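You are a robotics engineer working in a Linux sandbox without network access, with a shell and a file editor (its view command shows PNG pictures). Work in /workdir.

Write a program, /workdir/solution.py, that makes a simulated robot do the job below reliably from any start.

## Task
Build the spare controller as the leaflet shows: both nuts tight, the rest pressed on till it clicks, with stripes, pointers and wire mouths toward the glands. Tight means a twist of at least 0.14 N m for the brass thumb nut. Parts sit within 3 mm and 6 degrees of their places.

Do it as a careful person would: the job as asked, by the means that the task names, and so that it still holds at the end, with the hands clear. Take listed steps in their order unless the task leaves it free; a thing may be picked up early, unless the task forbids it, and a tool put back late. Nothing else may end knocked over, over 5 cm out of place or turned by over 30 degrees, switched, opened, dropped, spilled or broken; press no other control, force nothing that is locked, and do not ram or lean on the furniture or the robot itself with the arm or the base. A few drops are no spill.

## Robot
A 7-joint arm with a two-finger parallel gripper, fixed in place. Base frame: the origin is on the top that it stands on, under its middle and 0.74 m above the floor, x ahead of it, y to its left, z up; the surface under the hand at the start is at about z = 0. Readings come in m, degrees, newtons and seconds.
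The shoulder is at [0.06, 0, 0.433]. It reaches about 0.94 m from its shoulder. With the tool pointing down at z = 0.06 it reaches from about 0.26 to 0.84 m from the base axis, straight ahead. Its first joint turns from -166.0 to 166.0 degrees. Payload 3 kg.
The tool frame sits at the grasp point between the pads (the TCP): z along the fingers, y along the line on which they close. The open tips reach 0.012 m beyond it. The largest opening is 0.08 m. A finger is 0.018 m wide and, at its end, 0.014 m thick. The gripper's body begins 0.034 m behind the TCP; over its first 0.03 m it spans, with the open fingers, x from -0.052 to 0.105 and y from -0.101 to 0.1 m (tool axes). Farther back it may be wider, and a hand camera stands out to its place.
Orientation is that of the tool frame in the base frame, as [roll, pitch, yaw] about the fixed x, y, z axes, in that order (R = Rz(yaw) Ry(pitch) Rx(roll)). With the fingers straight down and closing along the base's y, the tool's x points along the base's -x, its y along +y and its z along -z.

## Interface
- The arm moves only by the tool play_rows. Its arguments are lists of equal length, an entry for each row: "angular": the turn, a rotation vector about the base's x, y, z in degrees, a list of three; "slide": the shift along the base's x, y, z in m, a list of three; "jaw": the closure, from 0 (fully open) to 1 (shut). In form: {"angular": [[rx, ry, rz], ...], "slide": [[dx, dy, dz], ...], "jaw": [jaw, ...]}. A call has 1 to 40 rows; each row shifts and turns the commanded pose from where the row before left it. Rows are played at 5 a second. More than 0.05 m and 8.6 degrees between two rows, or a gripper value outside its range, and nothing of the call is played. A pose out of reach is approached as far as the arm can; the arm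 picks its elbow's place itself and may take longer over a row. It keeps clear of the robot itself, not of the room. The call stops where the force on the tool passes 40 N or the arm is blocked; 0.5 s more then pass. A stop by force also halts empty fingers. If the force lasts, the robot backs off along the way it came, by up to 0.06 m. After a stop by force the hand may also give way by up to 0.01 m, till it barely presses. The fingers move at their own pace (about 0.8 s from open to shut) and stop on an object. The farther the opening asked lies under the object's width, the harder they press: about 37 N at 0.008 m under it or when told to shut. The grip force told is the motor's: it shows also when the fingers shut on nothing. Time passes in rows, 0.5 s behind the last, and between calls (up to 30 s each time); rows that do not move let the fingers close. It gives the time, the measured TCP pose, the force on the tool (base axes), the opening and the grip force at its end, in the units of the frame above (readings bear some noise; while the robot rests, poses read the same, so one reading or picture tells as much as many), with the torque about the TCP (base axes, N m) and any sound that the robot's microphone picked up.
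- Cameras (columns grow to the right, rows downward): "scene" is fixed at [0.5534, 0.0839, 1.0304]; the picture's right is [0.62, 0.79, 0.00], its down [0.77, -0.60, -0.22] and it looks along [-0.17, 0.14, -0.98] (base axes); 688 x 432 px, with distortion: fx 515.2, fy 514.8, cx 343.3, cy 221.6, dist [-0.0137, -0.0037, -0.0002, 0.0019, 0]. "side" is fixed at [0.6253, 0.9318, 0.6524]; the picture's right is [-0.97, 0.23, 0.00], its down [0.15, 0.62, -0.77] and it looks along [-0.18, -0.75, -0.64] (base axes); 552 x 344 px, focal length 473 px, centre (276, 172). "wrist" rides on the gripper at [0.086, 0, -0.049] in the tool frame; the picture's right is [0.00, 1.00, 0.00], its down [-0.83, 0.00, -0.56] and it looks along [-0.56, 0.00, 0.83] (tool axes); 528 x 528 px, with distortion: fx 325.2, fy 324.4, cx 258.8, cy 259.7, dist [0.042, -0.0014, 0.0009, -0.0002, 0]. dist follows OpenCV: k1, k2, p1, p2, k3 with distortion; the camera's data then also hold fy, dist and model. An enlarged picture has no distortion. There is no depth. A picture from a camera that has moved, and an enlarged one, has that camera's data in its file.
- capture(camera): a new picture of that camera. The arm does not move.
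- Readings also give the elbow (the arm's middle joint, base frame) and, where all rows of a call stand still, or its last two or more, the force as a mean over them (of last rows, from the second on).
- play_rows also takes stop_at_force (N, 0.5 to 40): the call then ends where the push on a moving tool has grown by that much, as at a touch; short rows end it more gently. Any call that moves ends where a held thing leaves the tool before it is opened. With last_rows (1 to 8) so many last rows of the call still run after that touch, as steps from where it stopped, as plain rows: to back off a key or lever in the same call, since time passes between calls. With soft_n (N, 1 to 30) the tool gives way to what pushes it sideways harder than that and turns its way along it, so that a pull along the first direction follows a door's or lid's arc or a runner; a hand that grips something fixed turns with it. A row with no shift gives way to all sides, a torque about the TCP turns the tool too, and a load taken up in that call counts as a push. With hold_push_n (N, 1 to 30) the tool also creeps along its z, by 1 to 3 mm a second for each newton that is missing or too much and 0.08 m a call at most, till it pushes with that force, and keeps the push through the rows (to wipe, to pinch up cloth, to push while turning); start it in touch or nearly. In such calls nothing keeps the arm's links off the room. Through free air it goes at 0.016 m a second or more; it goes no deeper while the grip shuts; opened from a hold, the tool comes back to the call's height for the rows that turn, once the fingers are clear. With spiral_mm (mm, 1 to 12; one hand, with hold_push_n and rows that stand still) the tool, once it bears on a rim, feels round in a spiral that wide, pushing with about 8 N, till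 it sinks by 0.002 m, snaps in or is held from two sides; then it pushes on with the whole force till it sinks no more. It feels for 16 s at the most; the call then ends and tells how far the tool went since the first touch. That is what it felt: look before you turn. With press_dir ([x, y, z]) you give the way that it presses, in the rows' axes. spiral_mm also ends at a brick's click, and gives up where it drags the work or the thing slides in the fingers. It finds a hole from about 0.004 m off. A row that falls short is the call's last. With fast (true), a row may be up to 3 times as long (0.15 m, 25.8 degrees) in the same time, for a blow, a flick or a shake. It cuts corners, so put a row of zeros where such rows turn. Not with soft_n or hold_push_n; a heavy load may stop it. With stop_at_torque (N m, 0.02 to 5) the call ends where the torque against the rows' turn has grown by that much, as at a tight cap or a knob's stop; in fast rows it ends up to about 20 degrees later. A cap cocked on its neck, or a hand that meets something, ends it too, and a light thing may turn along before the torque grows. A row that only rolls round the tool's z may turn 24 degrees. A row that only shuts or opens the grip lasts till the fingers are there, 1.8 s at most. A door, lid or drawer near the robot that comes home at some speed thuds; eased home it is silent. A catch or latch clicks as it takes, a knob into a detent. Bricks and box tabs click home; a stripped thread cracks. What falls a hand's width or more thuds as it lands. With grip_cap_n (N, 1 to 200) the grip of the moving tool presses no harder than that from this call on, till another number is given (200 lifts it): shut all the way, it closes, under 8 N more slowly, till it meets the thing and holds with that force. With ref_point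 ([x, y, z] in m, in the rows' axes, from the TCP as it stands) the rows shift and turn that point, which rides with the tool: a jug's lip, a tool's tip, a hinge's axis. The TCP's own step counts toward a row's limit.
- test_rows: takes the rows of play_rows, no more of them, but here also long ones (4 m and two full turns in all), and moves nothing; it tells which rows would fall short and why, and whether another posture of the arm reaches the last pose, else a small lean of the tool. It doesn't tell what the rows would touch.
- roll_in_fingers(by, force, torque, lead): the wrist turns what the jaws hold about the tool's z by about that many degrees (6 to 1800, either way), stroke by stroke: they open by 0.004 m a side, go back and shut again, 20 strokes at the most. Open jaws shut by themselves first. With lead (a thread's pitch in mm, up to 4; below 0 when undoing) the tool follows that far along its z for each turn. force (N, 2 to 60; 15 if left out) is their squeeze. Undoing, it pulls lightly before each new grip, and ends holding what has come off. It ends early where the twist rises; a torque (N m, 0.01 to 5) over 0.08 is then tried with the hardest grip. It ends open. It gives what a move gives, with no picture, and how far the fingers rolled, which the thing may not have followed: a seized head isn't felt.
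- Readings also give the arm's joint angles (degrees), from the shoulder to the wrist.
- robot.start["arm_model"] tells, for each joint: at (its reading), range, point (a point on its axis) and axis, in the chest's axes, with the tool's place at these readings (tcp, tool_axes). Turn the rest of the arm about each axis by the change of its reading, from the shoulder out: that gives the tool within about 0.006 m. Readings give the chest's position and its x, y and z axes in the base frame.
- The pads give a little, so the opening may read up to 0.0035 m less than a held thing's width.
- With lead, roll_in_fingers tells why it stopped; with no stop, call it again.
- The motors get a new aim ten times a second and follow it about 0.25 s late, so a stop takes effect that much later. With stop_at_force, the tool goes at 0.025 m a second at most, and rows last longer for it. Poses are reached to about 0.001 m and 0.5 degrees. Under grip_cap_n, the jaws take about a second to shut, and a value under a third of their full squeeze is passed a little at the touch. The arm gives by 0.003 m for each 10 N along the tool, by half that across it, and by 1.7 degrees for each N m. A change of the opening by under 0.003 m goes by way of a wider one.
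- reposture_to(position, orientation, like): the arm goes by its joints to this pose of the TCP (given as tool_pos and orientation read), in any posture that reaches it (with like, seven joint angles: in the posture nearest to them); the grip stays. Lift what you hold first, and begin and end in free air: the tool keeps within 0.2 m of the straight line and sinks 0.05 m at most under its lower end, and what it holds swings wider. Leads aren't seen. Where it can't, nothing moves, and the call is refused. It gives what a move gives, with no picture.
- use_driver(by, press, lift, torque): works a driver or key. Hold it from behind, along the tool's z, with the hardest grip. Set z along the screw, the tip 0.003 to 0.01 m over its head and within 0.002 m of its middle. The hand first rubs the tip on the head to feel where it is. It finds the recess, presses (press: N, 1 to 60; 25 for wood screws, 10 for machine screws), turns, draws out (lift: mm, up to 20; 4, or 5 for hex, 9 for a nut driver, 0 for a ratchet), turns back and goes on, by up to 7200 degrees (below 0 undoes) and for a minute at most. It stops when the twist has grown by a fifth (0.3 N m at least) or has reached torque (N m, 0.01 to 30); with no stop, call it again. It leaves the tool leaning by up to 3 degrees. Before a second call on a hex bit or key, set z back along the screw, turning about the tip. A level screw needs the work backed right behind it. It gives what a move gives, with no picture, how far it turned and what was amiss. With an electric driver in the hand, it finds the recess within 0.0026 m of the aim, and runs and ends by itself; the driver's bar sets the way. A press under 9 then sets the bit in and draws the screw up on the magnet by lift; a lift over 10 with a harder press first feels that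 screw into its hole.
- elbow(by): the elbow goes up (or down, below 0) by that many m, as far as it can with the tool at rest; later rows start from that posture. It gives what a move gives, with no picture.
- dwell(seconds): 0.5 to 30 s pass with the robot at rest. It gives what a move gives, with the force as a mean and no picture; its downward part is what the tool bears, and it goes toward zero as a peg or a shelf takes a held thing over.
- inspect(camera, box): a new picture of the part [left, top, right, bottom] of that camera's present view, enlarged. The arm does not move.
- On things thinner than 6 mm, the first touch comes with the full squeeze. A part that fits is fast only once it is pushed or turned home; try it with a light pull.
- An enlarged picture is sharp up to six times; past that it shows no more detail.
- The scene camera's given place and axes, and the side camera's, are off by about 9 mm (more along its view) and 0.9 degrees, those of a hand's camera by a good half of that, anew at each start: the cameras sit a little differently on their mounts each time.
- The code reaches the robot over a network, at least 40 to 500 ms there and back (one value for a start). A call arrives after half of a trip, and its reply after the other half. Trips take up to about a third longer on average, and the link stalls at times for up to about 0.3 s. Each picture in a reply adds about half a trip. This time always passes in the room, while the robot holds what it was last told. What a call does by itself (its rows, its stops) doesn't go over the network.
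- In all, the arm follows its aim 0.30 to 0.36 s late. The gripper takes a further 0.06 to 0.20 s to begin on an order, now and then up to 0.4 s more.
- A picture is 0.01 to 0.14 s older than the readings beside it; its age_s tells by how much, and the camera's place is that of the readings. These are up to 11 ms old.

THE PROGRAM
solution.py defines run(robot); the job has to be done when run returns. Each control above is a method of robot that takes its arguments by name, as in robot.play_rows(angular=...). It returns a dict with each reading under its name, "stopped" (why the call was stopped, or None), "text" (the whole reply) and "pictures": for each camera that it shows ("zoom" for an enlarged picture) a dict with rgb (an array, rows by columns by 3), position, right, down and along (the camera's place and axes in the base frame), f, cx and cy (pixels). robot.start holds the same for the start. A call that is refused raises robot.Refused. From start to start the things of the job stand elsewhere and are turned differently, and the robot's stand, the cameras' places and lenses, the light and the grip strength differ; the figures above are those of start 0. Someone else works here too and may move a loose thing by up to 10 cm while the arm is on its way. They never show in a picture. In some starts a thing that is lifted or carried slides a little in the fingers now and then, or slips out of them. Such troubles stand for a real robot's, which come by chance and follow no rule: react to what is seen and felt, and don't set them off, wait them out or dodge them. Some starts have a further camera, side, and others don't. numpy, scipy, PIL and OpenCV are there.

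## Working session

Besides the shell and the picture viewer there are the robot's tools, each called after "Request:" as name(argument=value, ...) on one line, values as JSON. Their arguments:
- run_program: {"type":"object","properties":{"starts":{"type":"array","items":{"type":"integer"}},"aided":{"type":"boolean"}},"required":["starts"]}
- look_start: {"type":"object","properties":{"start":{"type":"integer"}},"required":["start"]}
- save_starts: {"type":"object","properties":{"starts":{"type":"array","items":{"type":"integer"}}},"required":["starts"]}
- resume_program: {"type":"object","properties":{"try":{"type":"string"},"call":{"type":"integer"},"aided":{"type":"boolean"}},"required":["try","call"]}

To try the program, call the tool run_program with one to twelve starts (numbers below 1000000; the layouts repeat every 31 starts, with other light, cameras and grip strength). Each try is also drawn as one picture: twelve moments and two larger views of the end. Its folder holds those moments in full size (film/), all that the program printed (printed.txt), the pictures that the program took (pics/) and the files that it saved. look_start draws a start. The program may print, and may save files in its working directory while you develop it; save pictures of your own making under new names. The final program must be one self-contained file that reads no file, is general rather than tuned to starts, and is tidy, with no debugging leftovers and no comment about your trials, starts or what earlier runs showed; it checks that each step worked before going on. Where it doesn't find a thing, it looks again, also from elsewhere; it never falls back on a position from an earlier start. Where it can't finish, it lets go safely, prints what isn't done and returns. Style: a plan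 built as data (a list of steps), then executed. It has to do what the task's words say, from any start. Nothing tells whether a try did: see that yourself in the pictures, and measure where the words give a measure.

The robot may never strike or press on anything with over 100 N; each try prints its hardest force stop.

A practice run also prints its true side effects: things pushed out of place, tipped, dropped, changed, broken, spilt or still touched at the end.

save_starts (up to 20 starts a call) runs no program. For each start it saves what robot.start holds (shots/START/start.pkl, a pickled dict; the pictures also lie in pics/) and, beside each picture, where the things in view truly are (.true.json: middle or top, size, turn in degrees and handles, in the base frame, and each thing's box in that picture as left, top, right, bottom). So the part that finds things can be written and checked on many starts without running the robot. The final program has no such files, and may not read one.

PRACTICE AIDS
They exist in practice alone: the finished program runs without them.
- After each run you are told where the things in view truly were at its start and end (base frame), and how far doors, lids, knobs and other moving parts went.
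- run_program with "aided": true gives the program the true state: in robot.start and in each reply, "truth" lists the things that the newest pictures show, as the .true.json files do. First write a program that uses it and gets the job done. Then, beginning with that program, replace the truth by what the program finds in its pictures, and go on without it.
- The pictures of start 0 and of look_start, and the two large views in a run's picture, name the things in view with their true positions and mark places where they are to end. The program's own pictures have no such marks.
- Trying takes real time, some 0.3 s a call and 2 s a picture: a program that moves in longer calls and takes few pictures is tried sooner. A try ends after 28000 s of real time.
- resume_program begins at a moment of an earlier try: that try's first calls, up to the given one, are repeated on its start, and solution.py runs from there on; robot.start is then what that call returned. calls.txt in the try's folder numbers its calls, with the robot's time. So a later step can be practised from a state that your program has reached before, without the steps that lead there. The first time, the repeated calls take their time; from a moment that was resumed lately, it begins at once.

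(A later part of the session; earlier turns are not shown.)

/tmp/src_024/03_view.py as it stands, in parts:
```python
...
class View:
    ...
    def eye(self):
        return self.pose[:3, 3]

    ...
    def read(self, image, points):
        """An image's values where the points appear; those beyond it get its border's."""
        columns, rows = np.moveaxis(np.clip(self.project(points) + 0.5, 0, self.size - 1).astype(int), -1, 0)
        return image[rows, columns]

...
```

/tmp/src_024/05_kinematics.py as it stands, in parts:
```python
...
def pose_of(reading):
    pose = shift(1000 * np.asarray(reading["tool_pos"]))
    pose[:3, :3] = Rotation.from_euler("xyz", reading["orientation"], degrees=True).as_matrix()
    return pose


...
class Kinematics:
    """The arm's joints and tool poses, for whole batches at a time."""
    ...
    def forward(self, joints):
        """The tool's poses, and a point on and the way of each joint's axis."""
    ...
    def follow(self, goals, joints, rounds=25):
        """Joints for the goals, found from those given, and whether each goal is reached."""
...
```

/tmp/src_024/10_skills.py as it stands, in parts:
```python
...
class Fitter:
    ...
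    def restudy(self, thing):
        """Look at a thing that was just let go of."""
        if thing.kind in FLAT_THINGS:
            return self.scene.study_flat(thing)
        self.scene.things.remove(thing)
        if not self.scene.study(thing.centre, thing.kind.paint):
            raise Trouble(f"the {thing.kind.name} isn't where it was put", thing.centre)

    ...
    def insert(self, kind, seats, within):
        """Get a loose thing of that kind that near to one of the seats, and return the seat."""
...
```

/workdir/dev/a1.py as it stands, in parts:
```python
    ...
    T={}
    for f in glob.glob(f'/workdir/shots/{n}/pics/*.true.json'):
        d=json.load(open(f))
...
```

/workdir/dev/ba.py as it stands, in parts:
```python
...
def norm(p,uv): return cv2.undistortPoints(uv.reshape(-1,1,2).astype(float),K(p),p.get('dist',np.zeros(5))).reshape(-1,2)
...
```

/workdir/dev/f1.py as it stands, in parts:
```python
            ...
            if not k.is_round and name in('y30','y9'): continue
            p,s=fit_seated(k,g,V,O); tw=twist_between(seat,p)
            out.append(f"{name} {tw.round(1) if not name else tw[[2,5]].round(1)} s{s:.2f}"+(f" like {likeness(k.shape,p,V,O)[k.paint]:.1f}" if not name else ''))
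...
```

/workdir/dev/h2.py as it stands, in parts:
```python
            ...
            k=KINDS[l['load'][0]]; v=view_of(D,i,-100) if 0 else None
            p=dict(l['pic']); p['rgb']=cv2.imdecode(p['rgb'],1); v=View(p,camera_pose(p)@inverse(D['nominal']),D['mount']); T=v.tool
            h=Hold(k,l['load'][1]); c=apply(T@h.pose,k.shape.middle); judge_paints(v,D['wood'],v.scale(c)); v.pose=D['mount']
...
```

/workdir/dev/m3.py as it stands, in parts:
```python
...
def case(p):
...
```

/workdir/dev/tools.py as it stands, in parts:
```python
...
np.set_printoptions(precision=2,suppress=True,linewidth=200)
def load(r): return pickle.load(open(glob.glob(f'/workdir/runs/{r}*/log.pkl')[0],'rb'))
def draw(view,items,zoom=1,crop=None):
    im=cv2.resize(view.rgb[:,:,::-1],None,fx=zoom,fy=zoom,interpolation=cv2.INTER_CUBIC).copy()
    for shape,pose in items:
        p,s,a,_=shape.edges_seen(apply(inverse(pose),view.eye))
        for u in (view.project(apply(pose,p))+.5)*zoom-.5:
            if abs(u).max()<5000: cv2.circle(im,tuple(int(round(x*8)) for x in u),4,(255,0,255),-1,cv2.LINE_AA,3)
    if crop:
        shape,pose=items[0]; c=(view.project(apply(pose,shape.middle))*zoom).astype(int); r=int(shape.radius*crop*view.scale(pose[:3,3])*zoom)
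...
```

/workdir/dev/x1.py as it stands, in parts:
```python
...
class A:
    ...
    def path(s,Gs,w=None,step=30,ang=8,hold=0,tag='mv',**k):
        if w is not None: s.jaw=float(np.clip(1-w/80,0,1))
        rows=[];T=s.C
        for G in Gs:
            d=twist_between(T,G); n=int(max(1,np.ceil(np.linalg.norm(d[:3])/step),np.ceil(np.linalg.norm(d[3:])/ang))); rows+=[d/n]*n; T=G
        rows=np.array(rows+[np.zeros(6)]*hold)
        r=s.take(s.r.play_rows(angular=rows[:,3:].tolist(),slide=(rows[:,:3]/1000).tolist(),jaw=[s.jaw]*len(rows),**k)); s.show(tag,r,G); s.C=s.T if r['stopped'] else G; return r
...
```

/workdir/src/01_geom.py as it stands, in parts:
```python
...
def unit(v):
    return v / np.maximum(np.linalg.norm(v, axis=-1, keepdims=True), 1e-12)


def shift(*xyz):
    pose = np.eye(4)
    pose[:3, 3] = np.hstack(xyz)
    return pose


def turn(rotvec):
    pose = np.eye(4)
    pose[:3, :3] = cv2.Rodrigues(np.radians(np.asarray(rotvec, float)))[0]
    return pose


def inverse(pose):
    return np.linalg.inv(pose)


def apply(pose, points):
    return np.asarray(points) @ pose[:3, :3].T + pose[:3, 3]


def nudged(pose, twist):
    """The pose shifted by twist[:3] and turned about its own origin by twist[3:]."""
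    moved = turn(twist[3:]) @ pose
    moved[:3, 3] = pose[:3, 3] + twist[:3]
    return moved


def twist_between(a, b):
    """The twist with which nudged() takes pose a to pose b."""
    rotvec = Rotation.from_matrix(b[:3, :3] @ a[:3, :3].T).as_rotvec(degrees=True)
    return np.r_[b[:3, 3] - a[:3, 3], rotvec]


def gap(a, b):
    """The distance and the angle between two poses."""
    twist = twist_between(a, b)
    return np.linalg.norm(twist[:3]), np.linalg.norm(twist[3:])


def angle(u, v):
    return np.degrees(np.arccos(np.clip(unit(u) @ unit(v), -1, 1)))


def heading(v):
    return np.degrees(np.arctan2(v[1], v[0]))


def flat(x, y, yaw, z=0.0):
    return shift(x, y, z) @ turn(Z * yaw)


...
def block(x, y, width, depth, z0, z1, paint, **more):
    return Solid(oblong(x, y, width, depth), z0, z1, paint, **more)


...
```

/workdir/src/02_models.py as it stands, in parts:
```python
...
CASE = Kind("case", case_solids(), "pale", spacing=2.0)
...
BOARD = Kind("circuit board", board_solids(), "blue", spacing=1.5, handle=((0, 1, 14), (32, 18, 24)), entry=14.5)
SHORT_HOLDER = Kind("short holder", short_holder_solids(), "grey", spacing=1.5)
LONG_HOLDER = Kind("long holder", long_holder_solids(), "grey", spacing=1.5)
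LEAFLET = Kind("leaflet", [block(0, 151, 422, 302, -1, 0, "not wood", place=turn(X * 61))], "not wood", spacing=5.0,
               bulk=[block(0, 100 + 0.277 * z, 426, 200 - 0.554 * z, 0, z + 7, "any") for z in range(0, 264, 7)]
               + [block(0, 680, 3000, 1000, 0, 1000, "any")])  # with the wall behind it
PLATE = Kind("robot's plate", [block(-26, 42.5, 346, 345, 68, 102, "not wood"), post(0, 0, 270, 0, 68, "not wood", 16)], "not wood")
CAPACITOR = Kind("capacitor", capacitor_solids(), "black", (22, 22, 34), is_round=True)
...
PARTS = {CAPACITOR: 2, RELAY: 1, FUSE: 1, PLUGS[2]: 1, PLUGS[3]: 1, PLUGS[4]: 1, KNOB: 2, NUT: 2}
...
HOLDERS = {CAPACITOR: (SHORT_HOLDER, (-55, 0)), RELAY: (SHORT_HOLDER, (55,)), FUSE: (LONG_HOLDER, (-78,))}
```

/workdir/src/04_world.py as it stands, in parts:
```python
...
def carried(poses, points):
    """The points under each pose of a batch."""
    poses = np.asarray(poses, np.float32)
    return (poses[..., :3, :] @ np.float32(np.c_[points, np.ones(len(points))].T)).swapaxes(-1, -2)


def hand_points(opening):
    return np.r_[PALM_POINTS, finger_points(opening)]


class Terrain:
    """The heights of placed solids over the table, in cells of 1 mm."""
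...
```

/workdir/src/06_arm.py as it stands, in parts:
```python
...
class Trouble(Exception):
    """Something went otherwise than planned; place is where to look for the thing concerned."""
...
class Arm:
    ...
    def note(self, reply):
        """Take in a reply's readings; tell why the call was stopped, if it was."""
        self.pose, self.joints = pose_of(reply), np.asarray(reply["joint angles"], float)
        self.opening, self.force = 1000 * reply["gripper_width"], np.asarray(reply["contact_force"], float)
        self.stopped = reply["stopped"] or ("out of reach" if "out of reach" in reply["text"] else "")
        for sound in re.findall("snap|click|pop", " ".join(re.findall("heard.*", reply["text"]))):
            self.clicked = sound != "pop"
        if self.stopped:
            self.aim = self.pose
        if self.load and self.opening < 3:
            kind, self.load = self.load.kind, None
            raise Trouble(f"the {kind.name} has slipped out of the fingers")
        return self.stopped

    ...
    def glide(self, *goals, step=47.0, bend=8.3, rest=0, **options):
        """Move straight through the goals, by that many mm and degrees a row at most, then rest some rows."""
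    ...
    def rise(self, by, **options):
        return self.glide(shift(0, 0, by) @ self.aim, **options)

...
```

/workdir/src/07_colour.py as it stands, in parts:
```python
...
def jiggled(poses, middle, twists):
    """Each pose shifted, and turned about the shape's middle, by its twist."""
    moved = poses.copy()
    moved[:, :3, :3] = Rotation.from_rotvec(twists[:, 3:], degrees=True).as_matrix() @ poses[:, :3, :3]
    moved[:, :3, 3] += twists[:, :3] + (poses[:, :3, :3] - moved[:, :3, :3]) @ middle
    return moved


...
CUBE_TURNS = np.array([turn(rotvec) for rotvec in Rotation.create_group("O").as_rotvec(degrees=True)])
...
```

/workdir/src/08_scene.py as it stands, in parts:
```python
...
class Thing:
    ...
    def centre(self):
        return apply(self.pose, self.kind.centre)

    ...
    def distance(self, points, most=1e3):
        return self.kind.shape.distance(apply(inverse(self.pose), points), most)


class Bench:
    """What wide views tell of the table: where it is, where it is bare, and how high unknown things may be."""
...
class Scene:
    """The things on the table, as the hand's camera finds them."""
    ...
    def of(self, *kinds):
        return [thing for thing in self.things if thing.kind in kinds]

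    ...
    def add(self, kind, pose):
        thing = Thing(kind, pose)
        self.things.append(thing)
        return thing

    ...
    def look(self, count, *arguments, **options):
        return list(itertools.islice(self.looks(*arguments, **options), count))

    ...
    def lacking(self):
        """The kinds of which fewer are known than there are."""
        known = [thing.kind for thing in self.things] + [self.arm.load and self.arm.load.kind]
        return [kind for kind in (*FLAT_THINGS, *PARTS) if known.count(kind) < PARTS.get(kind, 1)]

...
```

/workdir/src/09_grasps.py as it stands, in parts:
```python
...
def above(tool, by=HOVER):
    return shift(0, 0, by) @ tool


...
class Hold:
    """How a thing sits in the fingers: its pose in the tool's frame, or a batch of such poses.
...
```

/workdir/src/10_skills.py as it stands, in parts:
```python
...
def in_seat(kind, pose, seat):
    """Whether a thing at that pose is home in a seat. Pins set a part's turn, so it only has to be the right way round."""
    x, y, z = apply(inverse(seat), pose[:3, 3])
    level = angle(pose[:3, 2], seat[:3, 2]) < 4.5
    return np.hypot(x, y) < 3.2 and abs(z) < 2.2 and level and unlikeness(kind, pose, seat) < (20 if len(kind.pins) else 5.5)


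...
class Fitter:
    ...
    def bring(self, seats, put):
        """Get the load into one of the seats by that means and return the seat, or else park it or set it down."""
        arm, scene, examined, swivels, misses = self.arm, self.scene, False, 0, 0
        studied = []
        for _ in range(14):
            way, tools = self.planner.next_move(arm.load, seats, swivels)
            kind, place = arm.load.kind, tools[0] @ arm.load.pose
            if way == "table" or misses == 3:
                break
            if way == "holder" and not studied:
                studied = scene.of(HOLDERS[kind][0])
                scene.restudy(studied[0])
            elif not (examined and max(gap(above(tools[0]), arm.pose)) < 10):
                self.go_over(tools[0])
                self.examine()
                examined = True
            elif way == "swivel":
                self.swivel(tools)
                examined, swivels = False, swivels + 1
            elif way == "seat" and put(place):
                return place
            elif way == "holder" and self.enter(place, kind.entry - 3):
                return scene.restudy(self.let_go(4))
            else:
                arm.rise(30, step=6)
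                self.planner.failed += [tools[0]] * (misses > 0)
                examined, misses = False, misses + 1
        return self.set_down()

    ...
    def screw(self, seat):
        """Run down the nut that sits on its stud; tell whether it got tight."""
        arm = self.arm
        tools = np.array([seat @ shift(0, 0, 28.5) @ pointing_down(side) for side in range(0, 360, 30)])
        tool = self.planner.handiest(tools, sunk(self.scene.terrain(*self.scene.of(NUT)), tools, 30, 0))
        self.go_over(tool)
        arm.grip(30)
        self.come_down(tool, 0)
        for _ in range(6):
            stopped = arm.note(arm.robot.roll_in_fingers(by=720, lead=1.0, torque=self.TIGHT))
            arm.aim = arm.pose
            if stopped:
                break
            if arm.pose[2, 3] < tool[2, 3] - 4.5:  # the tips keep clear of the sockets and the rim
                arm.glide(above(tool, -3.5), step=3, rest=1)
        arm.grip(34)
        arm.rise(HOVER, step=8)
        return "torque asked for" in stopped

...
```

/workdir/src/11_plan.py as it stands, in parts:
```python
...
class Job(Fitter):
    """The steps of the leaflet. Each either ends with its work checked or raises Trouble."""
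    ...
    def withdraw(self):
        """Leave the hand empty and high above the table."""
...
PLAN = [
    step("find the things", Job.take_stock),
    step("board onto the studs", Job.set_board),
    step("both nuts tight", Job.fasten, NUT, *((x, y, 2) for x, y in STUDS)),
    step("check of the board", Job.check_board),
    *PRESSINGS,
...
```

```bash
cd /workdir; python3 - <<'E'
def sub(f,a,b):
    s=open(f).read(); assert s.count(a)==1,(f,a,s.count(a)); open(f,'w').write(s.replace(a,b))
f='src/10_skills.py'
sub(f,'''                arm.glide(above(tool, -3.5), step=3, rest=1)''','''                arm.rise(2.5, rest=1)''')
sub(f,'''                self.planner.failed += [tools[0]] * (misses > 0)
''','''                if misses:
                    self.planner.failed.append(tools[0])
''')
sub(f,'''        arm, scene, examined, swivels, misses = self.arm, self.scene, False, 0, 0
        studied = []
''','''        arm, scene, examined, holder, swivels, misses = self.arm, self.scene, False, None, 0, 0
''')
sub(f,'''            if way == "holder" and not studied:
                studied = scene.of(HOLDERS[kind][0])
                scene.restudy(studied[0])
''','''            if way == "holder" and not holder:
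                holder = scene.of(HOLDERS[kind][0])[0]
                scene.restudy(holder)
''')
f='dev/tools.py'
sub(f,"def load(r): return pickle.load(open(glob.glob(f'/workdir/runs/{r}*/log.pkl')[0],'rb'))",
"""def load(r):
    f=sorted(glob.glob(f'/workdir/runs/{r}/log.pkl')+glob.glob(f'/workdir/runs/{r}*/log.pkl'),key=len)[0]; D=pickle.load(open(f,'rb'))
    if D['log'] and 'rgb' not in D['log'][0]['pic']:
        P=sorted((p for p in glob.glob(os.path.dirname(f)+'/pics/*.png') if not os.path.basename(p).startswith('000_')),key=lambda p:int(os.path.basename(p).split('_')[0]))
        for l,p in zip(D['log'],P[-len(D['log']):]): l['file']=p
    return D
def pic_of(l):
    p=dict(l['pic']); p['rgb']=cv2.imdecode(p['rgb'],1) if 'rgb' in p else cv2.imread(l['file'])[:,:,::-1].copy(); return p""")
f='dev/e.py'
sub(f,"p=dict(l['pic']); p['rgb']=cv2.imdecode(p['rgb'],1);","p=pic_of(l);")
f='dev/h2.py'
sub(f,"p=dict(l['pic']); p['rgb']=cv2.imdecode(p['rgb'],1);","p=pic_of(l);")
E
cat > dev/hook.py <<'E'


# ======== development only
import pickle,time,os,traceback,resource
np.set_printoptions(precision=2,suppress=True,linewidth=200)
LOG=[]; TRUTH={}; STATES={}; FULL=[]; RESUME=None; ONLY=None; LIMIT=3000; SAVED={}
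NAMES={'capacitor':'capac','relay':'relay','fuse':'blade fuse','2-way plug':'two-way','3-way plug':'three-way','4-way plug':'four-way','knob':'control knob','thumb nut':'thumb nut','circuit board':'circuit b','short holder':'short parts','long holder':'long parts'}
KINDS={k.name:k for k in (CASE,BOARD,SHORT_HOLDER,LONG_HOLDER,LEAFLET,PLATE,*PARTS)}
BORING=('t','tool_pos','orientation','contact_force','ft_torque','gripper_width','grasp_force','joint angles','elbow','chest position','chest axes','stops so far',"joints allow a turn about the tool's z of",'mean force')
class Enough(Exception): pass
class Spy:
    def __init__(s,r): s.r=r; s.start=r.start; s.Refused=r.Refused; s.n=0; s.truth=[]; s.t=0; s.tag=''; s.t0=r.start.get('t',0)
    def __getattr__(s,name):
        f=getattr(s.r,name)
        def call(**k):
            if s.t-s.t0>LIMIT: raise Enough()
            s.n+=1
            try: r=f(**k)
            except s.Refused as e: say('REFUSED',name,str(e)[:150]); raise
            s.t=r.get('t',s.t)
            if name in('capture','inspect'):
                s.truth=r.get('truth') or []
                for t in s.truth:
                    if 'centre' in t: TRUTH[t['name'],tuple(np.round(t['centre'],2))]=t
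                p=dict(list(r['pictures'].values())[0]); del p['rgb']; L=JOB.arm.load
                LOG.append(pickle.dumps(dict(n=s.n,pic=p,tool=pose_of(r) if 'tool_pos' in r else None,truth=s.truth,w=r.get('gripper_width'),load=L and (L.kind.name,L.pose),tag='/'.join(STACK),things=[(t.kind.name,t.pose) for t in JOB.scene.things])))
            else:
                o={a:b for a,b in k.items() if a not in('slide','angular','jaw','position','orientation','like')}; P=pose_of(r)
                FULL.append(f"{s.n} {s.t:.0f} {'/'.join(STACK[-2:])} {name if name!='play_rows' else len(k['jaw'])} {o or ''} {np.round(P[:3,3],1)} t{angle(-P[:3,2],Z):.0f} F{r['contact_force']} w{r['gripper_width']*1000:.1f} "+' | '.join(l for l in r['text'].split('\n') if l.split(':')[0] not in BORING)+f" ## J{np.round(r['joint angles']).astype(int).tolist()} T{r.get('ft_torque')} g{r.get('grasp_force')}")
            return r
        return call
def say(*a): _print(f'[{SPY.n} {SPY.t:.0f}]',*a,flush=True); FULL.append('>> '+' '.join(map(str,a)))
def note(*a): FULL.append('>> '+' '.join(map(str,a)))
_print=print; print=say
def versus(kind,pose):
    T=[t for t in SPY.truth if NAMES.get(kind.name,'??') in t['name'] and 'centre' in t]
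    if not T or pose is None: return ''
    c=apply(pose,kind.shape.middle); t=min(T,key=lambda t:np.linalg.norm(np.array(t['centre'])*1000-c))
    dy=(heading(pose[:3,0])-t['yaw']+180)%360-180; dy=0 if not kind.alike else (dy+90)%180-90 if kind.alike==180 else dy
    return f"err {(c-np.array(t['centre'])*1000).round(1)} yaw {dy:.0f} tilt {angle(pose[:3,2],Z):.0f}/{t['tilt']}"
STACK=[]
def wrap(owner,name,after=None,stack=False):
    f=owner[name] if isinstance(owner,dict) else getattr(owner,name)
    def g(*a,**k):
        if stack: STACK.append(name)
        try: r=f(*a,**k)
        finally:
            if stack: STACK.pop()
        if after: after(r,*a,**k)
        return r
    if isinstance(owner,dict): owner[name]=g
    else: setattr(owner,name,g)
def dump():
    scene=JOB.scene
    pickle.dump(dict(log=[pickle.loads(l) for l in LOG],truth=list(TRUTH.values()),nominal=scene.arm.mount,mount=scene.mount,wood=scene.wood,things=STATES[min(STATES)]['things'] if STATES else [(t.kind.name,t.pose,t.seat) for t in scene.things],start={k:v for k,v in SPY.start.items() if k!='pictures'},last=state('end')),open('log.pkl','wb'))
    pickle.dump(STATES,open('states.pkl','wb')); open('full.txt','w').write('\n'.join(FULL)+'\n')
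def state(title):
    S=JOB.scene; B=S.bench
    if B: return dict(title=title,things=[(t.kind.name,t.pose,t.seat) for t in S.things],mount=S.mount,nominal=JOB.arm.mount,wood=S.wood,heights=B.heights[::5,::5].copy(),bare=np.packbits(B.bare),top=np.packbits(B.top),aim=JOB.arm.aim,jaw=JOB.arm.jaw,start=START)
def restore(st):
    S=JOB.scene; S.things=[]
    for n,p,l in st['things']: S.add(KINDS[n],p).seat=l if isinstance(l,np.ndarray) else None
    S.case=S.of(CASE)[0]; S.mount=st['mount']; JOB.arm.mount=st['nominal']; S.wood=st['wood']; JOB.arm.jaw=st['jaw']
    B=S.bench=Bench.__new__(Bench); rows,columns=np.indices(np.array(Terrain.CELLS)//5); B.places=np.dstack([columns+.5,rows+.5,0*rows])*5+np.r_[Terrain.CORNER,0]
    B.heights=cv2.resize(np.int16(st['heights']),Terrain.CELLS[::-1],interpolation=cv2.INTER_NEAREST); B.bare,B.top=(np.unpackbits(st[k]).reshape(rows.shape)>0 for k in('bare','top'))
for n in 'come_down pick examine swivel let_go set_down enter press_in press_with_tips sits screw recover withdraw'.split(): wrap(Job,n,stack=True)
for n in 'go study restudy confirm survey survey_site'.split(): wrap(Scene,n,stack=True)
wrap(Arm,'relax',stack=True)
wrap(Arm,'settle',lambda r,s,g,**k: note('settled',twist_between(g,s.pose).round(2)),True)
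wrap(globals(),'calibrate',lambda r,p,v,n: note('calibrate',round(r[2],3),twist_between(n,r[1]).round(1),round(heading(r[0][:3,0]),1)))
wrap(globals(),'find_loose',lambda r,k,*a: note('flat',k.name,round(r[1],2),versus(k,r[0])))
LAST={}
wrap(globals(),'likeness',lambda r,*a: LAST.__setitem__('like',r))
wrap(globals(),'fit_edges',lambda r,*a,**k: LAST.__setitem__('fit',r))
wrap(globals(),'find_part',lambda r,*a,**k: LAST.__setitem__('part',r and round(r[0].support,2)))
def studied(r,s,place,paint): note('study',paint,place.round(),r and f"{r.kind.name} {r.centre.round()} t{angle(r.pose[:3,2],Z):.0f} {versus(r.kind,r.pose)} like {LAST['like'][paint]:.2f}",'sup',LAST.pop('part',None))
wrap(Scene,'study',studied)
def conf(f):
    def g(s,t):
        p=t.pose
        try: f(s,t)
        finally: note('confirm',t.kind.name,twist_between(p,LAST['fit'][0]).round(1),round(LAST['fit'][1].mean(),2),round(LAST['like'][t.kind.paint],2),versus(t.kind,t.pose))
    return g
Scene.confirm=conf(Scene.confirm)
def held(r,s):
    h=s.arm.load; k=h.kind; note('hold',k.name,'moved',twist_between(h.pose@shift(k.centre),r[0]@shift(k.centre)).round(1),round(r[1],2),f'lean {Hold(k,r[0]).lean:.0f}',versus(k,s.arm.pose@r[0]))
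wrap(Scene,'measure_hold',held)
wrap(globals(),'fit_seated',lambda r,k,seat,v,o: (note if r[1] and in_seat(k,r[0],seat) else say)('seated',k.name,len(v),r[1],twist_between(seat,r[0]).round(1),round(LAST['fit'][1].mean(),2),round(LAST['like'][k.paint],2),versus(k,r[0]),'click' if JOB.arm.clicked else ''))
wrap(Job,'enter',lambda r,s,seat,w: (note if r else say)('enter',s.arm.load.kind.name,r,twist_between(seat@inverse(s.arm.load.pose),s.arm.pose).round(1)))
def gf(r,s,t,*a): note('grasp',t.kind.name,t.centre.round(),f'{r.cost:.1f}',r.cost<np.inf and f"lean {r.hold.lean:.0f} w {r.hold.width:.0f} bite {r.hold.bite:.1f} spare {r.spare} {'ROUGH' if r.hold.rough else ''}")
wrap(Planner,'grasp_for',gf)
wrap(Planner,'next_move',lambda r,*a: note('move',r[0]))
wrap(Scene,'take_stock',lambda r,s: say('stock lacking',[k.name for k in s.lacking()],resource.getrusage(0).ru_maxrss//1000,'MB'))
def perf(f):
    def g(s,st):
        global RESUME
        if RESUME:
            if st.title!=RESUME['title']: return True
            restore(RESUME); RESUME=None
        if ONLY and ONLY[0]<=0: return True
        if ONLY: ONLY[0]-=1
        if s.scene.bench: STATES[SPY.n]=state(st.title)
        note('STEP',st.title,f'{SPY.t:.0f}'); r=f(s,st); dump(); return r
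    return g
Job.perform=perf(Job.perform)
_init=Job.__init__
def init(s,robot):
    global JOB; JOB=s; _init(s,robot)
Job.__init__=init
_run=run
def run(robot):
    global SPY,START
    SPY=Spy(robot); START={k:v for k,v in robot.start.items() if k not in('pictures','truth')}; t0=time.time(); c0=time.process_time()
    if RESUME:
        START=RESUME['start']; SPY.start={**robot.start,'arm_model':START['arm_model'],'chest position':START['chest position'],'pictures':{'wrist':START['lens']}}
    else: START['lens']={**robot.start['pictures']['wrist'],'rgb':np.zeros((528,528,0))}
    try: _run(SPY)
    except Enough: say('TIME LIMIT')
    except Exception: say(traceback.format_exc()[-1200:])
    finally: say('end',len(LOG),'pictures',round(time.time()-t0),'s real',round(time.process_time()-c0),'s cpu',resource.getrusage(0).ru_maxrss//1000,'MB'); dump()
E
sed -i 's/| cut -c1-240/| sed -e "s\/ ##.*\/\/" | cut -c1-240/' dev/show
./mk dev/hook.py && python3 -c "import solution"; cd dev; export OMP_NUM_THREADS=1; sed -i 's/p,s=fit_seated(k,g,V,O); tw/p,s=fit_seated(k,g,V,O); s=float(s); tw/' f1.py; python3 f1.py 024_start0 024_start33 | cut -c1-200
```

```text
== 024_start0
165 circuit  4  [ 0.5 -0.1 -0.1 -0.1  0.   0.3] s1.00 like 2.2 | z-4.5 [-0.1  0.3] s1.00 TRUE (array([ 1.6,  0.6, -0. ]), 0, 0) 4s
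201 thumb nu 2  [-0.5 -0.3  0.3  0.2 -0.1  2.1] s1.00 like 1.6 | z-4.5 [0.3 2.1] s1.00 | y30 [ 0.3 32.1] s1.00 | y180 [   0.3 -177.9] s1.00 | y9 [0.3 7.1] s1.00 TRUE (array([-0.2, -0.1, -0.4]), 88, 0)
234 thumb nu 2  [-0.7 -0.6  0.5 -1.4 -0.4 -1.5] s1.00 like 1.7 | z-4.5 [ 0.5 -1.5] s1.00 | y30 [ 0.5 28.7] s1.00 | y180 [  0.5 178.7] s1.00 | y9 [ 0.4 11.4] s1.00 TRUE (array([-0.2,  0.9, -0.5]), -154
298 capacito 2  [  1.3  -0.6   4.1  -0.3  -1.6 -11.7] s0.00 like 0.4 | z-4.5 [-4.7 -0.3] s0.00 | y30 [ 3.7 44.8] s0.00 | y180 [  3.6 173.8] s0.00 | y9 [4.3 3.8] s0.00 TRUE (array([-7.6, 12.2, -2.3]), 
430 relay 2  [ 0.4 -0.1  0.4  0.3  0.3  0.5] s1.00 like 1.1 | z-4.5 [0.4 0.5] s1.00 | y180 [   0.4 -179.5] s1.00 TRUE (array([0.9, 0.3, 0.3]), 180, 1) 1s
465 fuse 2  [0.1 0.  0.1 0.6 0.6 0.1] s1.00 like 1.9 | z-4.5 [0.1 0.1] s1.00 | y180 [   0.1 -179.9] s1.00 TRUE (array([0.9, 0.6, 0.2]), 0, 1) 1s
495 2-way pl 2  [ 0.3 -0.1  0.2 -0.2 -0.9 -0.5] s1.00 like 2.1 | z-4.5 [ 0.2 -0.5] s1.00 | y180 [ 0.2 -0.5] s1.00 TRUE (array([1.4, 0.8, 0.3]), 0, 1) 1s
519 3-way pl 2  [ 0.2 -0.3  0.3 -0.2 -0.3  0.3] s1.00 like 2.2 | z-4.5 [0.3 0.3] s1.00 | y180 [0.3 0.3] s1.00 TRUE (array([ 1.2, -0.2,  0.3]), 0, 0) 1s
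572 4-way pl 2  [ 0.2 -0.2  0.3  0.1  0.1  0.5] s1.00 like 2.2 | z-4.5 [0.3 0.5] s1.00 | y180 [0.3 0.5] s1.00 TRUE (array([ 1.2, -0. ,  0.2]), 0, 0) 2s
594 knob 2  [-0.2 -0.4  0.4 -0.6 -0.1  4.4] s1.00 like 1.9 | z-4.5 [0.4 4.4] s1.00 | y30 [0.4 4.7] s1.00 | y180 [0.4 4.3] s1.00 | y9 [0.4 4.8] s1.00 TRUE (array([0.5, 0.4, 0.1]), 3, 0) 7s
== 024_start33
174 circuit  4  [ 0.4  0.6  0.2  0.1 -0.1  0. ] s1.00 like 2.2 | z-4.5 [0.2 0. ] s1.00 TRUE (array([-0.6,  0.2, -0. ]), 0, 0) 4s
216 thumb nu 2  [-0.6 -0.2  0.5  0.3 -0.1  2.7] s1.00 like 1.8 | z-4.5 [0.5 2.7] s1.00 | y30 [ 0.5 32.9] s1.00 | y180 [   0.5 -177.3] s1.00 | y9 [0.5 5.9] s1.00 TRUE (array([-0.9, -1.3, -0.8]), -13, 0
520 capacito 2  [  1.3  -0.3  -0.3  -2.6  -3.3 -16.3] s0.00 like 0.2 | z-4.5 [ -0.3 -16.3] s0.00 | y30 [ 0.3 26.7] s0.00 | y180 [-0.8 32.9] s0.00 | y9 [ 0.2 26.2] s0.00 TRUE (array([  9.1, -14.2,  -0.
807 relay 2  [-0.6 -1.6  0.6 -0.1  0.5  0.2] s1.00 like 1.9 | z-4.5 [0.6 0.2] s1.00 | y180 [   0.6 -179.8] s1.00 TRUE (array([-0.9, -2.4,  0.2]), 0, 1) 1s
994 2-way pl 2  [-0.7 -1.   1.4 -6.9  0.3  0.2] s1.00 like 2.1 | z-4.5 [1.4 0.2] s1.00 | y180 [1.4 0.2] s1.00 TRUE (array([-0.9, -1.4,  0.2]), 0, 7) 1s
1112 2-way pl 2  [-0.4 -1.4  0.3 -0.6 -0.1  0.2] s1.00 like 2.1 | z-4.5 [0.3 0.2] s1.00 | y180 [0.3 0.2] s1.00 TRUE (array([-0.9, -2.4,  0.2]), 0, 0) 1s
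1186 3-way pl 2  [ 0.  -0.2 -0.4 -1.9 -0.   0.2] s0.00 like 0.6 | z-4.5 [  -4.8 -179.3] s0.00 | y180 [ -1.8 179.9] s0.00 TRUE (array([  1.1, -15.4,   0.1]), 0, 118) 1s
1519 4-way pl 2  [-0.3 -0.8  0.4 -2.3 -0.2 -0. ] s1.00 like 2.1 | z-4.5 [ 0.4 -0. ] s1.00 | y180 [ 0.4 -0. ] s1.00 TRUE (array([-0.9, -1.4,  0. ]), 0, 2) 2s
1549 knob 2  [-0.6 -1.6  0.4  0.1  0.2  1.2] s1.00 like 2.0 | z-4.5 [0.4 1.2] s1.00 | y30 [0.4 1.1] s1.00 | y180 [0.4 1.3] s1.00 | y9 [0.4 1.3] s1.00 TRUE (array([-1. , -2.3, -0.3]), 1, 0) 8s
1575 knob 2  [-0.8 -1.2 -0.   0.6  0.1  2.1] s1.00 like 1.9 | z-4.5 [-0.   2.1] s1.00 | y30 [-0.   2.2] s1.00 | y180 [-0.   2.2] s1.00 | y9 [-0.   2.1] s1.00 TRUE (array([-1. , -2.3, -0.2]), 1, 0) 8s
```

```bash
cd /workdir; ls shots/20 shots/20/pics; python3 - <<'E'
import json,pickle,glob
T=json.load(open(glob.glob('shots/20/pics/*scene.true.json')[0])); 
for t in (T if isinstance(T,list) else T.get('things',T)): print({k:v for k,v in t.items() if k!='box'})
D=pickle.load(open('runs/024_start0/log.pkl','rb')); print(D['start'].keys()); print(D['start']['text'][:100])
E
```

```text
shots/20:
pics
start.pkl

shots/20/pics:
000_scene.json
000_scene.png
000_scene.true.json
000_side.json
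000_side.png
000_side.true.json
000_wrist.json
000_wrist.png
000_wrist.true.json
{'name': 'circuit board', 'centre': [0.306, 0.336, 0.013], 'size': [0.166, 0.104, 0.026], 'yaw': 19.0, 'tilt': 0, 'foot_top_z': [0.0, 0.026]}
{'name': 'capacitor', 'centre': [0.701, -0.311, 0.011], 'size': [0.022, 0.022, 0.041], 'yaw': 149.0, 'tilt': 90, 'foot_top_z': [-0.003, 0.024]}
{'name': 'capacitor', 'centre': [0.581, 0.008, 0.011], 'size': [0.022, 0.022, 0.041], 'yaw': -165.0, 'tilt': 90, 'foot_top_z': [0.0, 0.022]}
{'name': 'relay', 'centre': [0.492, 0.021, 0.017], 'size': [0.024, 0.018, 0.032], 'yaw': 120.0, 'tilt': 90, 'foot_top_z': [0.008, 0.026]}
{'name': 'blade fuse', 'centre': [0.247, 0.027, 0.004], 'size': [0.029, 0.009, 0.029], 'yaw': 50.0, 'tilt': 89, 'foot_top_z': [-0.001, 0.009]}
{'name': 'two-way terminal plug', 'centre': [0.44, -0.2, 0.012], 'size': [0.016, 0.014, 0.024], 'yaw': 63.0, 'tilt': 0, 'foot_top_z': [0.0, 0.025]}
{'name': 'three-way terminal plug', 'centre': [0.553, -0.215, 0.012], 'size': [0.024, 0.014, 0.024], 'yaw': 118.0, 'tilt': 0, 'foot_top_z': [0.0, 0.025]}
{'name': 'four-way terminal plug', 'centre': [0.801, -0.121, 0.012], 'size': [0.031, 0.014, 0.024], 'yaw': -18.0, 'tilt': 0, 'foot_top_z': [0.0, 0.025]}
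{'name': 'control knob', 'centre': [0.176, 0.088, 0.009], 'size': [0.016, 0.015, 0.017], 'yaw': 173.0, 'tilt': 0, 'foot_top_z': [0.0, 0.017]}
{'name': 'control knob', 'centre': [0.331, 0.009, 0.009], 'size': [0.016, 0.015, 0.017], 'yaw': 156.0, 'tilt': 0, 'foot_top_z': [0.0, 0.017]}
{'name': 'brass thumb nut', 'centre': [0.379, -0.23, 0.01], 'size': [0.019, 0.019, 0.019], 'yaw': -79.0, 'tilt': 0, 'foot_top_z': [0.0, 0.019]}
{'name': 'brass thumb nut', 'centre': [0.433, -0.12, 0.01], 'size': [0.019, 0.019, 0.019], 'yaw': 132.0, 'tilt': 0, 'foot_top_z': [0.0, 0.019]}
{'name': 'leaflet', 'centre': [0.641, 0.198, 0.133], 'size': [0.42, 0.193, 0.265], 'yaw': -44.0, 'tilt': 0, 'foot_top_z': [0.0, 0.265]}
{'name': 'short parts holder', 'centre': [0.672, -0.106, 0.007], 'size': [0.156, 0.048, 0.014], 'yaw': -45.0, 'tilt': 0, 'foot_top_z': [0.0, 0.014]}
{'name': 'long parts holder', 'centre': [0.626, -0.18, 0.007], 'size': [0.204, 0.048, 0.014], 'yaw': -45.0, 'tilt': 0, 'foot_top_z': [0.0, 0.014]}
dict_keys(['stopped', 'text', 't', 'tool_pos', 'orientation', 'contact_force', 'ft_torque', 'gripper_width', 'grasp_force', 'joint angles', 'elbow', 'chest position', 'chest axes', 'truth', 'arm_model'])
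t: 0.0
tool_pos: [0.4945, 0.2621, 0.308]
orientation: [-180.0, 0.0, -180.0]
contact_force: [0.3, -0.
```

```bash
cd /workdir/dev; cat > fake.py <<'E'
# flow test without physics: fake.py LAYOUT...
from e import *
import json,resource,traceback
D0=load('024_start0'); V=int(os.environ.get('V',0))
def layout(n,rng):
    T={}
    for f in sorted(glob.glob(f'/workdir/shots/{n}/pics/*.true.json')):
        J=json.load(open(f))
        for t in J if isinstance(J,list) else J['things']:
            if 'centre' in t: T[t['name'],tuple(t['centre'])]=t
    T=list(T.values()); things=[Thing(PLATE,np.eye(4))]; others=[]
    for t in T:
        k=[KINDS[a] for a,b in NAMES.items() if b in t['name']]; c=np.array(t['centre'])*1000
        if t['name']=='leaflet':
            L=flat(*c[:2],t['yaw'])@shift(0,-95,0); things+=[Thing(LEAFLET,L),Thing(CASE,L@shift(-30,-160,0))]
        elif k:
            k=k[0]; R=turn(Z*t['yaw'])@turn(X*t['tilt']*rng.choice([-1,1]))
            if k is CAPACITOR: R=R@turn(Z*rng.uniform(0,360)) if t['tilt']>45 else R
            things.append(Thing(k,shift(c)@R@shift(-k.shape.middle)))
        else: others.append(t)
    return things,others
class Fake:
    class Refused(Exception): pass
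    def __init__(s):
        s.start=dict(D0['start']); s.start['pictures']={'wrist':pickle.load(open('/workdir/shots/0/start.pkl','rb'))['pictures']['wrist']}
        s.K=Kinematics(s.start); s.pose=pose_of(s.start); s.j=np.array(s.start['joint angles']); s.w=80; s.t=0; s.target=None; s.rolls=0; s.hits=set(); s.n=0
    def reply(s,stop=None,text=''):
        s.n+=1; return {'tool_pos':s.pose[:3,3]/1000,'orientation':Rotation.from_matrix(s.pose[:3,:3]).as_euler('xyz',degrees=True),'joint angles':s.j,'gripper_width':s.w/1000,'contact_force':[0,0,0],'stopped':stop,'text':text}
    def play_rows(s,angular,slide,jaw,stop_at_force=0,**k):
        assert len(jaw)<=40; s.t+=.7; P=[]; A=JOB.arm
        s.w=80*(1-jaw[0]) if jaw[0]<1 else (A.load.width-1 if A.load else s.target-1 if s.target else 0)
        if stop_at_force>=24:
            for d in slide: s.t+=.2
            s.pose=shift(0,0,np.sum(slide,0)[2]*1000+11)@s.pose; return s.reply('force','heard: snap')
        if stop_at_force==2.5: s.pose=shift(0,0,np.sum(slide,0)[2]*1000+6)@s.pose; return s.reply('force')
        for a,d in zip(angular,slide):
            assert np.linalg.norm(d)<=.05 and np.linalg.norm(a)<=8.6,(a,d)
            s.pose=nudged(s.pose,np.r_[np.array(d)*1000,a]); s.t+=.2; P.append(s.pose)
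        stop=None
        for i,p in enumerate(P):
            if i and np.allclose(p,P[i-1]): continue
            j,ok=s.K.follow([p],[s.j],6)
            if not ok[0]: j,ok=s.K.follow([p],j,25)
            s.j=j[0]
            if not ok[0]:
                q=s.K.forward(j)[0][0]
                if gap(p,q)[0]>5 or gap(p,q)[1]>3: s.pose=q; stop='out of reach'; P=P[:i+1]; print('   short',gap(p,q),s.j.round()); break
        pts=carried(np.array(P),hand_points(s.w)).reshape(-1,3); lp=carried(np.array(P)@A.load.pose,A.load.kind.shape.corners).reshape(-1,3) if A.load else pts[:0]
        fn=[f.name for f in traceback.extract_stack()]
        for t in JOB.scene.things:
            for what,q in (('hand',pts),('load',lp)):
                if what=='load' and set(fn)&{'enter','press_in','swivel','bring'} and 'go' not in fn: continue
                d=t.distance(q,1).min(initial=1)
                if d<-.8 and (what,t.kind.name,fn[-4]) not in s.hits and not(s.target and what=='hand' and d>-1.2): s.hits.add((what,t.kind.name,fn[-4])); print('   HIT',what,t.kind.name,round(d,1),'/'.join(fn[-6:-1]))
        if pts[:,2].min()<-.3: print('   HIT table',pts[:,2].min(),fn[-5:-1])
        return s.reply(stop)
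    def reposture_to(s,position,orientation,like): s.j=np.array(like); s.t+=3; return s.reply()
    def roll_in_fingers(s,**k): s.rolls+=1; s.t+=52; return s.reply('torque asked for' if s.rolls%3==0 else None)
def main(n):
    global JOB,fit_seated,find_loose
    rng=np.random.default_rng(n); things,others=layout(n,rng); R=Fake(); JOB=J=Job(R); S=J.scene; t0=time.time()
    def stock():
        S.things=things; S.case=S.of(CASE)[0]; B=S.bench=Bench.__new__(Bench); rows,columns=np.indices(np.array(Terrain.CELLS)//5); B.places=np.dstack([columns+.5,rows+.5,0*rows])*5+np.r_[Terrain.CORNER,0]
        B.heights=Terrain([([block(0,0,*np.array(o['size'][:2])*1000+10,0,o['foot_top_z'][1]*1000+10,'any')],flat(*np.array(o['centre'][:2])*1000,o['yaw'])) for o in others]).heights//10
        B.top=(B.places[...,0]>100)&(B.places[...,0]<900)&(abs(B.places[...,1])<700); B.bare=B.top&(B.heights[::5,::5]==0)
        for t in S.of(*PARTS):
            c=apply(inverse(S.case.pose),t.centre); low=apply(t.pose,t.kind.shape.corners)[:,2].min()
            if low>4 or (abs(c[:2])<(125,95)).all(): t.pose=S.case.pose@shift(np.r_[np.clip(c[:2],-30,30)*(1,.3)+(0,0),0]-c*(1,1,0)+Z*(8-low))@inverse(S.case.pose)@t.pose
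        for k in S.lacking(): print('   lacking',k.name); S.add(k,S.case.pose@flat(rng.uniform(-150,150),-170,0,-k.shape.low[2]))
    S.take_stock=stock; S.picture=lambda *a,**k: None; S.confirm=lambda t: None
    S.measure_hold=lambda: (J.arm.load.pose,.5); S.search_round=lambda p: None; S.search_table=lambda: None
    def restudy(t):
        S.look(3,t.centre,250,130)
        if t.kind in PARTS:
            up=t.pose[2,:3]; rests=[Z,-Z,unit(up*(1,1,0))] if t.kind.is_round else [*np.eye(3),*-np.eye(3)]; rest=max(rests,key=lambda r:r@up)
            t.pose=jiggled(t.pose[None],t.kind.centre,np.r_[0,0,0,unit(np.cross(t.pose[:3,:3]@rest,Z))*angle(rest,up)][None])[0]
            low=apply(t.pose,t.kind.shape.corners)[:,2].min()
            if low<5: t.pose=shift(0,0,-low)@t.pose
    S.restudy=restudy
    def lose(t,why=''): raise Trouble(t.kind.name+why,t.centre)
    S.lose=lose
    fit_seated=lambda k,seat,v,o:(seat,True)
    f=J.close_on
    def close_on(t,h,sp):
        R.target=h.width
        try: return f(t,h,sp)
        finally: R.target=None
    J.close_on=close_on; p=J.pick; nm=J.planner.next_move; line=[]
    def pick(g):
        T=g.thing.pose@inverse(g.hold.pose); line.append(f"| {g.thing.kind.name[:5]} r{np.hypot(*g.thing.centre[:2]):.0f} c{g.cost:.0f} t{angle(-T[:3,2],Z):.0f} l{g.hold.lean:.0f}"+(' ROUGH' if g.hold.rough else '')); p(g)
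    def move(*a):
        r=nm(*a); w={'seat':'','swivel':'sw','holder':'HOLDER','table':'TABLE'}[r[0]]
        if w and w!=line[-1]: line.append(w)
        return r
    J.pick=pick; J.planner.next_move=move; Job.ATTEMPTS=2
    print('== layout',n)
    if os.environ.get('TIP'):
        s0=S.take_stock
        def stock2():
            s0()
            for t in S.of(*PARTS):
                t.pose=shift(t.centre)@turn(Z*rng.uniform(0,360))@CUBE_TURNS[rng.integers(24)]@shift(-t.kind.centre) if t.centre[2]<20 and np.linalg.norm(t.centre-S.case.centre)>130 else t.pose
                if t.kind in HOLDERS and t.pose[2,2]>.9: t.pose=t.pose@turn(X*90)
                if np.linalg.norm(t.centre-S.case.centre)>130: t.pose=shift(0,0,-apply(t.pose,t.kind.shape.corners)[:,2].min())@t.pose
        S.take_stock=stock2
    left=list(itertools.dropwhile(J.perform,PLAN)); J.withdraw()
    print('  ',' '.join(line)); print('  ','LEFT '+left[0].title if left else 'done',f'sim {R.t:.0f} calls {R.n} cpu {time.time()-t0:.0f}',resource.getrusage(0).ru_maxrss//1000,'MB',flush=True)
for n in sys.argv[1:]:
    try: main(int(n))
    except Exception: traceback.print_exc()
E
export OMP_NUM_THREADS=1; python3 - <<'E'
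import sys; sys.path.insert(0,'/workdir/dev')
from e import *
for r in ['020_start74','021_start75','021_start76','021_start77','021_start81','021_start86','024_start0','024_start32','024_start33','024_start34']:
    D=load(r); T={t[0]:t[1] for t in D['things']}; M=inverse(T['leaflet'])@T['case']; print(r,M[:2,3].round(),round(heading(M[:3,0])),T['case'][:2,3].round(),round(heading(T['case'][:3,0])))
E
timeout 500 python3 fake.py 0 20
```

```text
020_start74 [ 139. -152.] 3 [360. 335.] 0
021_start75 [   2. -160.] 0 [549. 146.] -135
021_start76 [  -1. -160.] 0 [456.  17.] -45
021_start77 [  -6. -168.] 1 [548.  74.] -135
021_start81 [ -51. -165.] 1 [ 285. -360.] -90
021_start86 [  -5. -162.] 2 [549. 145.] -135
024_start0 [ -27. -163.] -1 [547. 215.] -135
024_start32 [  69. -153.] -4 [548. 216.] -135
024_start33 [ -13. -148.] 2 [411. 286.] 0
024_start34 [ -73. -164.] 2 [410. 335.] 0
== layout 0
== layout 20
   HIT load case -1.0 pick/pick/rise/glide/playTraceback (most recent call last):
  File "/workdir/dev/fake.py", line 109, in <module>
    try: main(int(n))
         ~~~~^^^^^^^^
  File "/workdir/dev/fake.py", line 106, in main
    left=list(itertools.dropwhile(J.perform,PLAN)); J.withdraw()
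  File "/workdir/src/11_plan.py", line 105, in perform
    step.action(self, *step.arguments)
    ~~~~~~~~~~~^^^^^^^^^^^^^^^^^^^^^^^
  File "/workdir/src/11_plan.py", line 48, in set_board
    if not self.sits(board, seat, 3):
           ~~~~~~~~~^^^^^^^^^^^^^^^^
  File "/workdir/src/10_skills.py", line 213, in sits
    pose, seen = fit_seated(kind, seat, views, scene.around(thing.centre, but=thing))
                 ~~~~~~~~~~^^^^^^^^^^^^^^^^^^^^^^^^^^^^^^^^^^^^^^^^^^^^^^^^^^^^^^^^^^
  File "/workdir/src/07_colour.py", line 330, in fit_seated
    pose = max((refined(seat @ shift(0, 0, z), (3, 2)) for z in (0, 4.5)), key=lambda fit: fit[1])[0]
           ~~~^^^^^^^^^^^^^^^^^^^^^^^^^^^^^^^^^^^^^^^^^^^^^^^^^^^^^^^^^^^^^^^^^^^^^^^^^^^^^^^^^^^^
  File "/workdir/src/07_colour.py", line 330, in <genexpr>
    pose = max((refined(seat @ shift(0, 0, z), (3, 2)) for z in (0, 4.5)), key=lambda fit: fit[1])[0]
                ~~~~~~~^^^^^^^^^^^^^^^^^^^^^^^^^^^^^^^
  File "/workdir/src/07_colour.py", line 327, in refined
    pose, support = fit_edges(kind.shape, pose, views, reaches, (2, 2, 3, 3, 3, 5), others=others)
                    ~~~~~~~~~^^^^^^^^^^^^^^^^^^^^^^^^^^^^^^^^^^^^^^^^^^^^^^^^^^^^^^^^^^^^^^^^^^^^^
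  File "/workdir/src/03_view.py", line 138, in fit_edges
    searches = [EdgeSearch(view, shape, shift(by) @ pose, reach, others) for view, by in zip(views, offsets)]
                ~~~~~~~~~~^^^^^^^^^^^^^^^^^^^^^^^^^^^^^^^^^^^^^^^^^^^^^^
  File "/workdir/src/03_view.py", line 89, in __init__
    points, tangents, across, shades = shape.edges_seen(apply(inverse(pose), view.eye))
                                                                             ^^^^^^^^
AttributeError: 'NoneType' object has no attribute 'eye'
Traceback (most recent call last):
  File "/workdir/dev/fake.py", line 109, in <module>
    try: main(int(n))
         ~~~~^^^^^^^^
  File "/workdir/dev/fake.py", line 106, in main
    left=list(itertools.dropwhile(J.perform,PLAN)); J.withdraw()
  File "/workdir/src/11_plan.py", line 105, in perform
    step.action(self, *step.arguments)
    ~~~~~~~~~~~^^^^^^^^^^^^^^^^^^^^^^^
  File "/workdir/src/11_plan.py", line 48, in set_board
    if not self.sits(board, seat, 3):
           ~~~~~~~~~^^^^^^^^^^^^^^^^
  File "/workdir/src/10_skills.py", line 213, in sits
    pose, seen = fit_seated(kind, seat, views, scene.around(thing.centre, but=thing))
                 ~~~~~~~~~~^^^^^^^^^^^^^^^^^^^^^^^^^^^^^^^^^^^^^^^^^^^^^^^^^^^^^^^^^^
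  File "/workdir/src/07_colour.py", line 330, in fit_seated
    pose = max((refined(seat @ shift(0, 0, z), (3, 2)) for z in (0, 4.5)), key=lambda fit: fit[1])[0]
           ~~~^^^^^^^^^^^^^^^^^^^^^^^^^^^^^^^^^^^^^^^^^^^^^^^^^^^^^^^^^^^^^^^^^^^^^^^^^^^^^^^^^^^^
  File "/workdir/src/07_colour.py", line 330, in <genexpr>
    pose = max((refined(seat @ shift(0, 0, z), (3, 2)) for z in (0, 4.5)), key=lambda fit: fit[1])[0]
                ~~~~~~~^^^^^^^^^^^^^^^^^^^^^^^^^^^^^^^
  File "/workdir/src/07_colour.py", line 327, in refined
    pose, support = fit_edges(kind.shape, pose, views, reaches, (2, 2, 3, 3, 3, 5), others=others)
                    ~~~~~~~~~^^^^^^^^^^^^^^^^^^^^^^^^^^^^^^^^^^^^^^^^^^^^^^^^^^^^^^^^^^^^^^^^^^^^^
  File "/workdir/src/03_view.py", line 138, in fit_edges
    searches = [EdgeSearch(view, shape, shift(by) @ pose, reach, others) for view, by in zip(views, offsets)]
                ~~~~~~~~~~^^^^^^^^^^^^^^^^^^^^^^^^^^^^^^^^^^^^^^^^^^^^^^
  File "/workdir/src/03_view.py", line 89, in __init__
    points, tangents, across, shades = shape.edges_seen(apply(inverse(pose), view.eye))
                                                                             ^^^^^^^^
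AttributeError: 'NoneType' object has no attribute 'eye'
```

```bash
cd /workdir/dev; sed -i 's/^from e import \*/from e import *\nimport e as E/; s/    fit_seated=lambda k,seat,v,o:(seat,True)/    E.fit_seated=lambda k,seat,v,o:(seat,True)/; s/global JOB,fit_seated,find_loose/global JOB/; s/except Exception: traceback.print_exc()/except Exception: print(traceback.format_exc()[-700:])/' fake.py; export OMP_NUM_THREADS=1; timeout 500 python3 fake.py 0 20
```

```text
== layout 0
   HIT load short holder -4.4 pick/pick/rise/glide/play
   HIT hand circuit board -0.9 press_in/enter/feel/glide/play
   | 3-way r591 c0 t0 l0 TABLE | relay r558 c0 t0 l90 TABLE | circu r665 c0 t0 l0 | thumb r760 c1 t0 l0 | thumb r529 c1 t0 l0 | capac r404 c3 t3 l90 sw | capac r366 c8 t6 l90 sw HOLDER | capac r465 c0 t0 l0 | relay r528 c2 t0 l90 sw | fuse r351 c8 t0 l89 sw | 2-way r259 c5 t45 l45 sw | 3-way r457 c0 t0 l0 | 4-way r464 c12 t0 l0 TABLE | 4-way r446 c1 t0 l-0 | knob r674 c0 t0 l0 | knob r538 c0 t0 l0
   done sim 1101 calls 333 cpu 131 304 MB
== layout 20
   HIT load case -1.0 pick/pick/rise/glide/play
   HIT load short holder -4.4 pick/pick/rise/glide/play
   HIT hand circuit board -0.9 press_in/enter/feel/glide/play
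   | capac r471 c7 t0 l-90 ROUGH TABLE | relay r469 c1 t0 l90 TABLE | circu r454 c0 t0 l0 | thumb r449 c1 t0 l0 | thumb r443 c1 t0 l0 | capac r766 c2 t4 l90 sw | capac r545 c7 t2 l90 sw HOLDER | capac r637 c0 t0 l0 | relay r439 c2 t0 l90 sw | fuse r246 c22 t30 l30 ROUGH TABLE | fuse r495 c7 t0 l90 sw | 2-way r483 c0 t0 l0 | 3-way r593 c0 t0 l0 | 4-way r810 c0 t0 l0 | knob r331 c2 t0 l0 | knob r197 c16 t45 l45 TABLE | knob r461 c0 t0 l0
   done sim 1140 calls 342 cpu 151 307 MB
```

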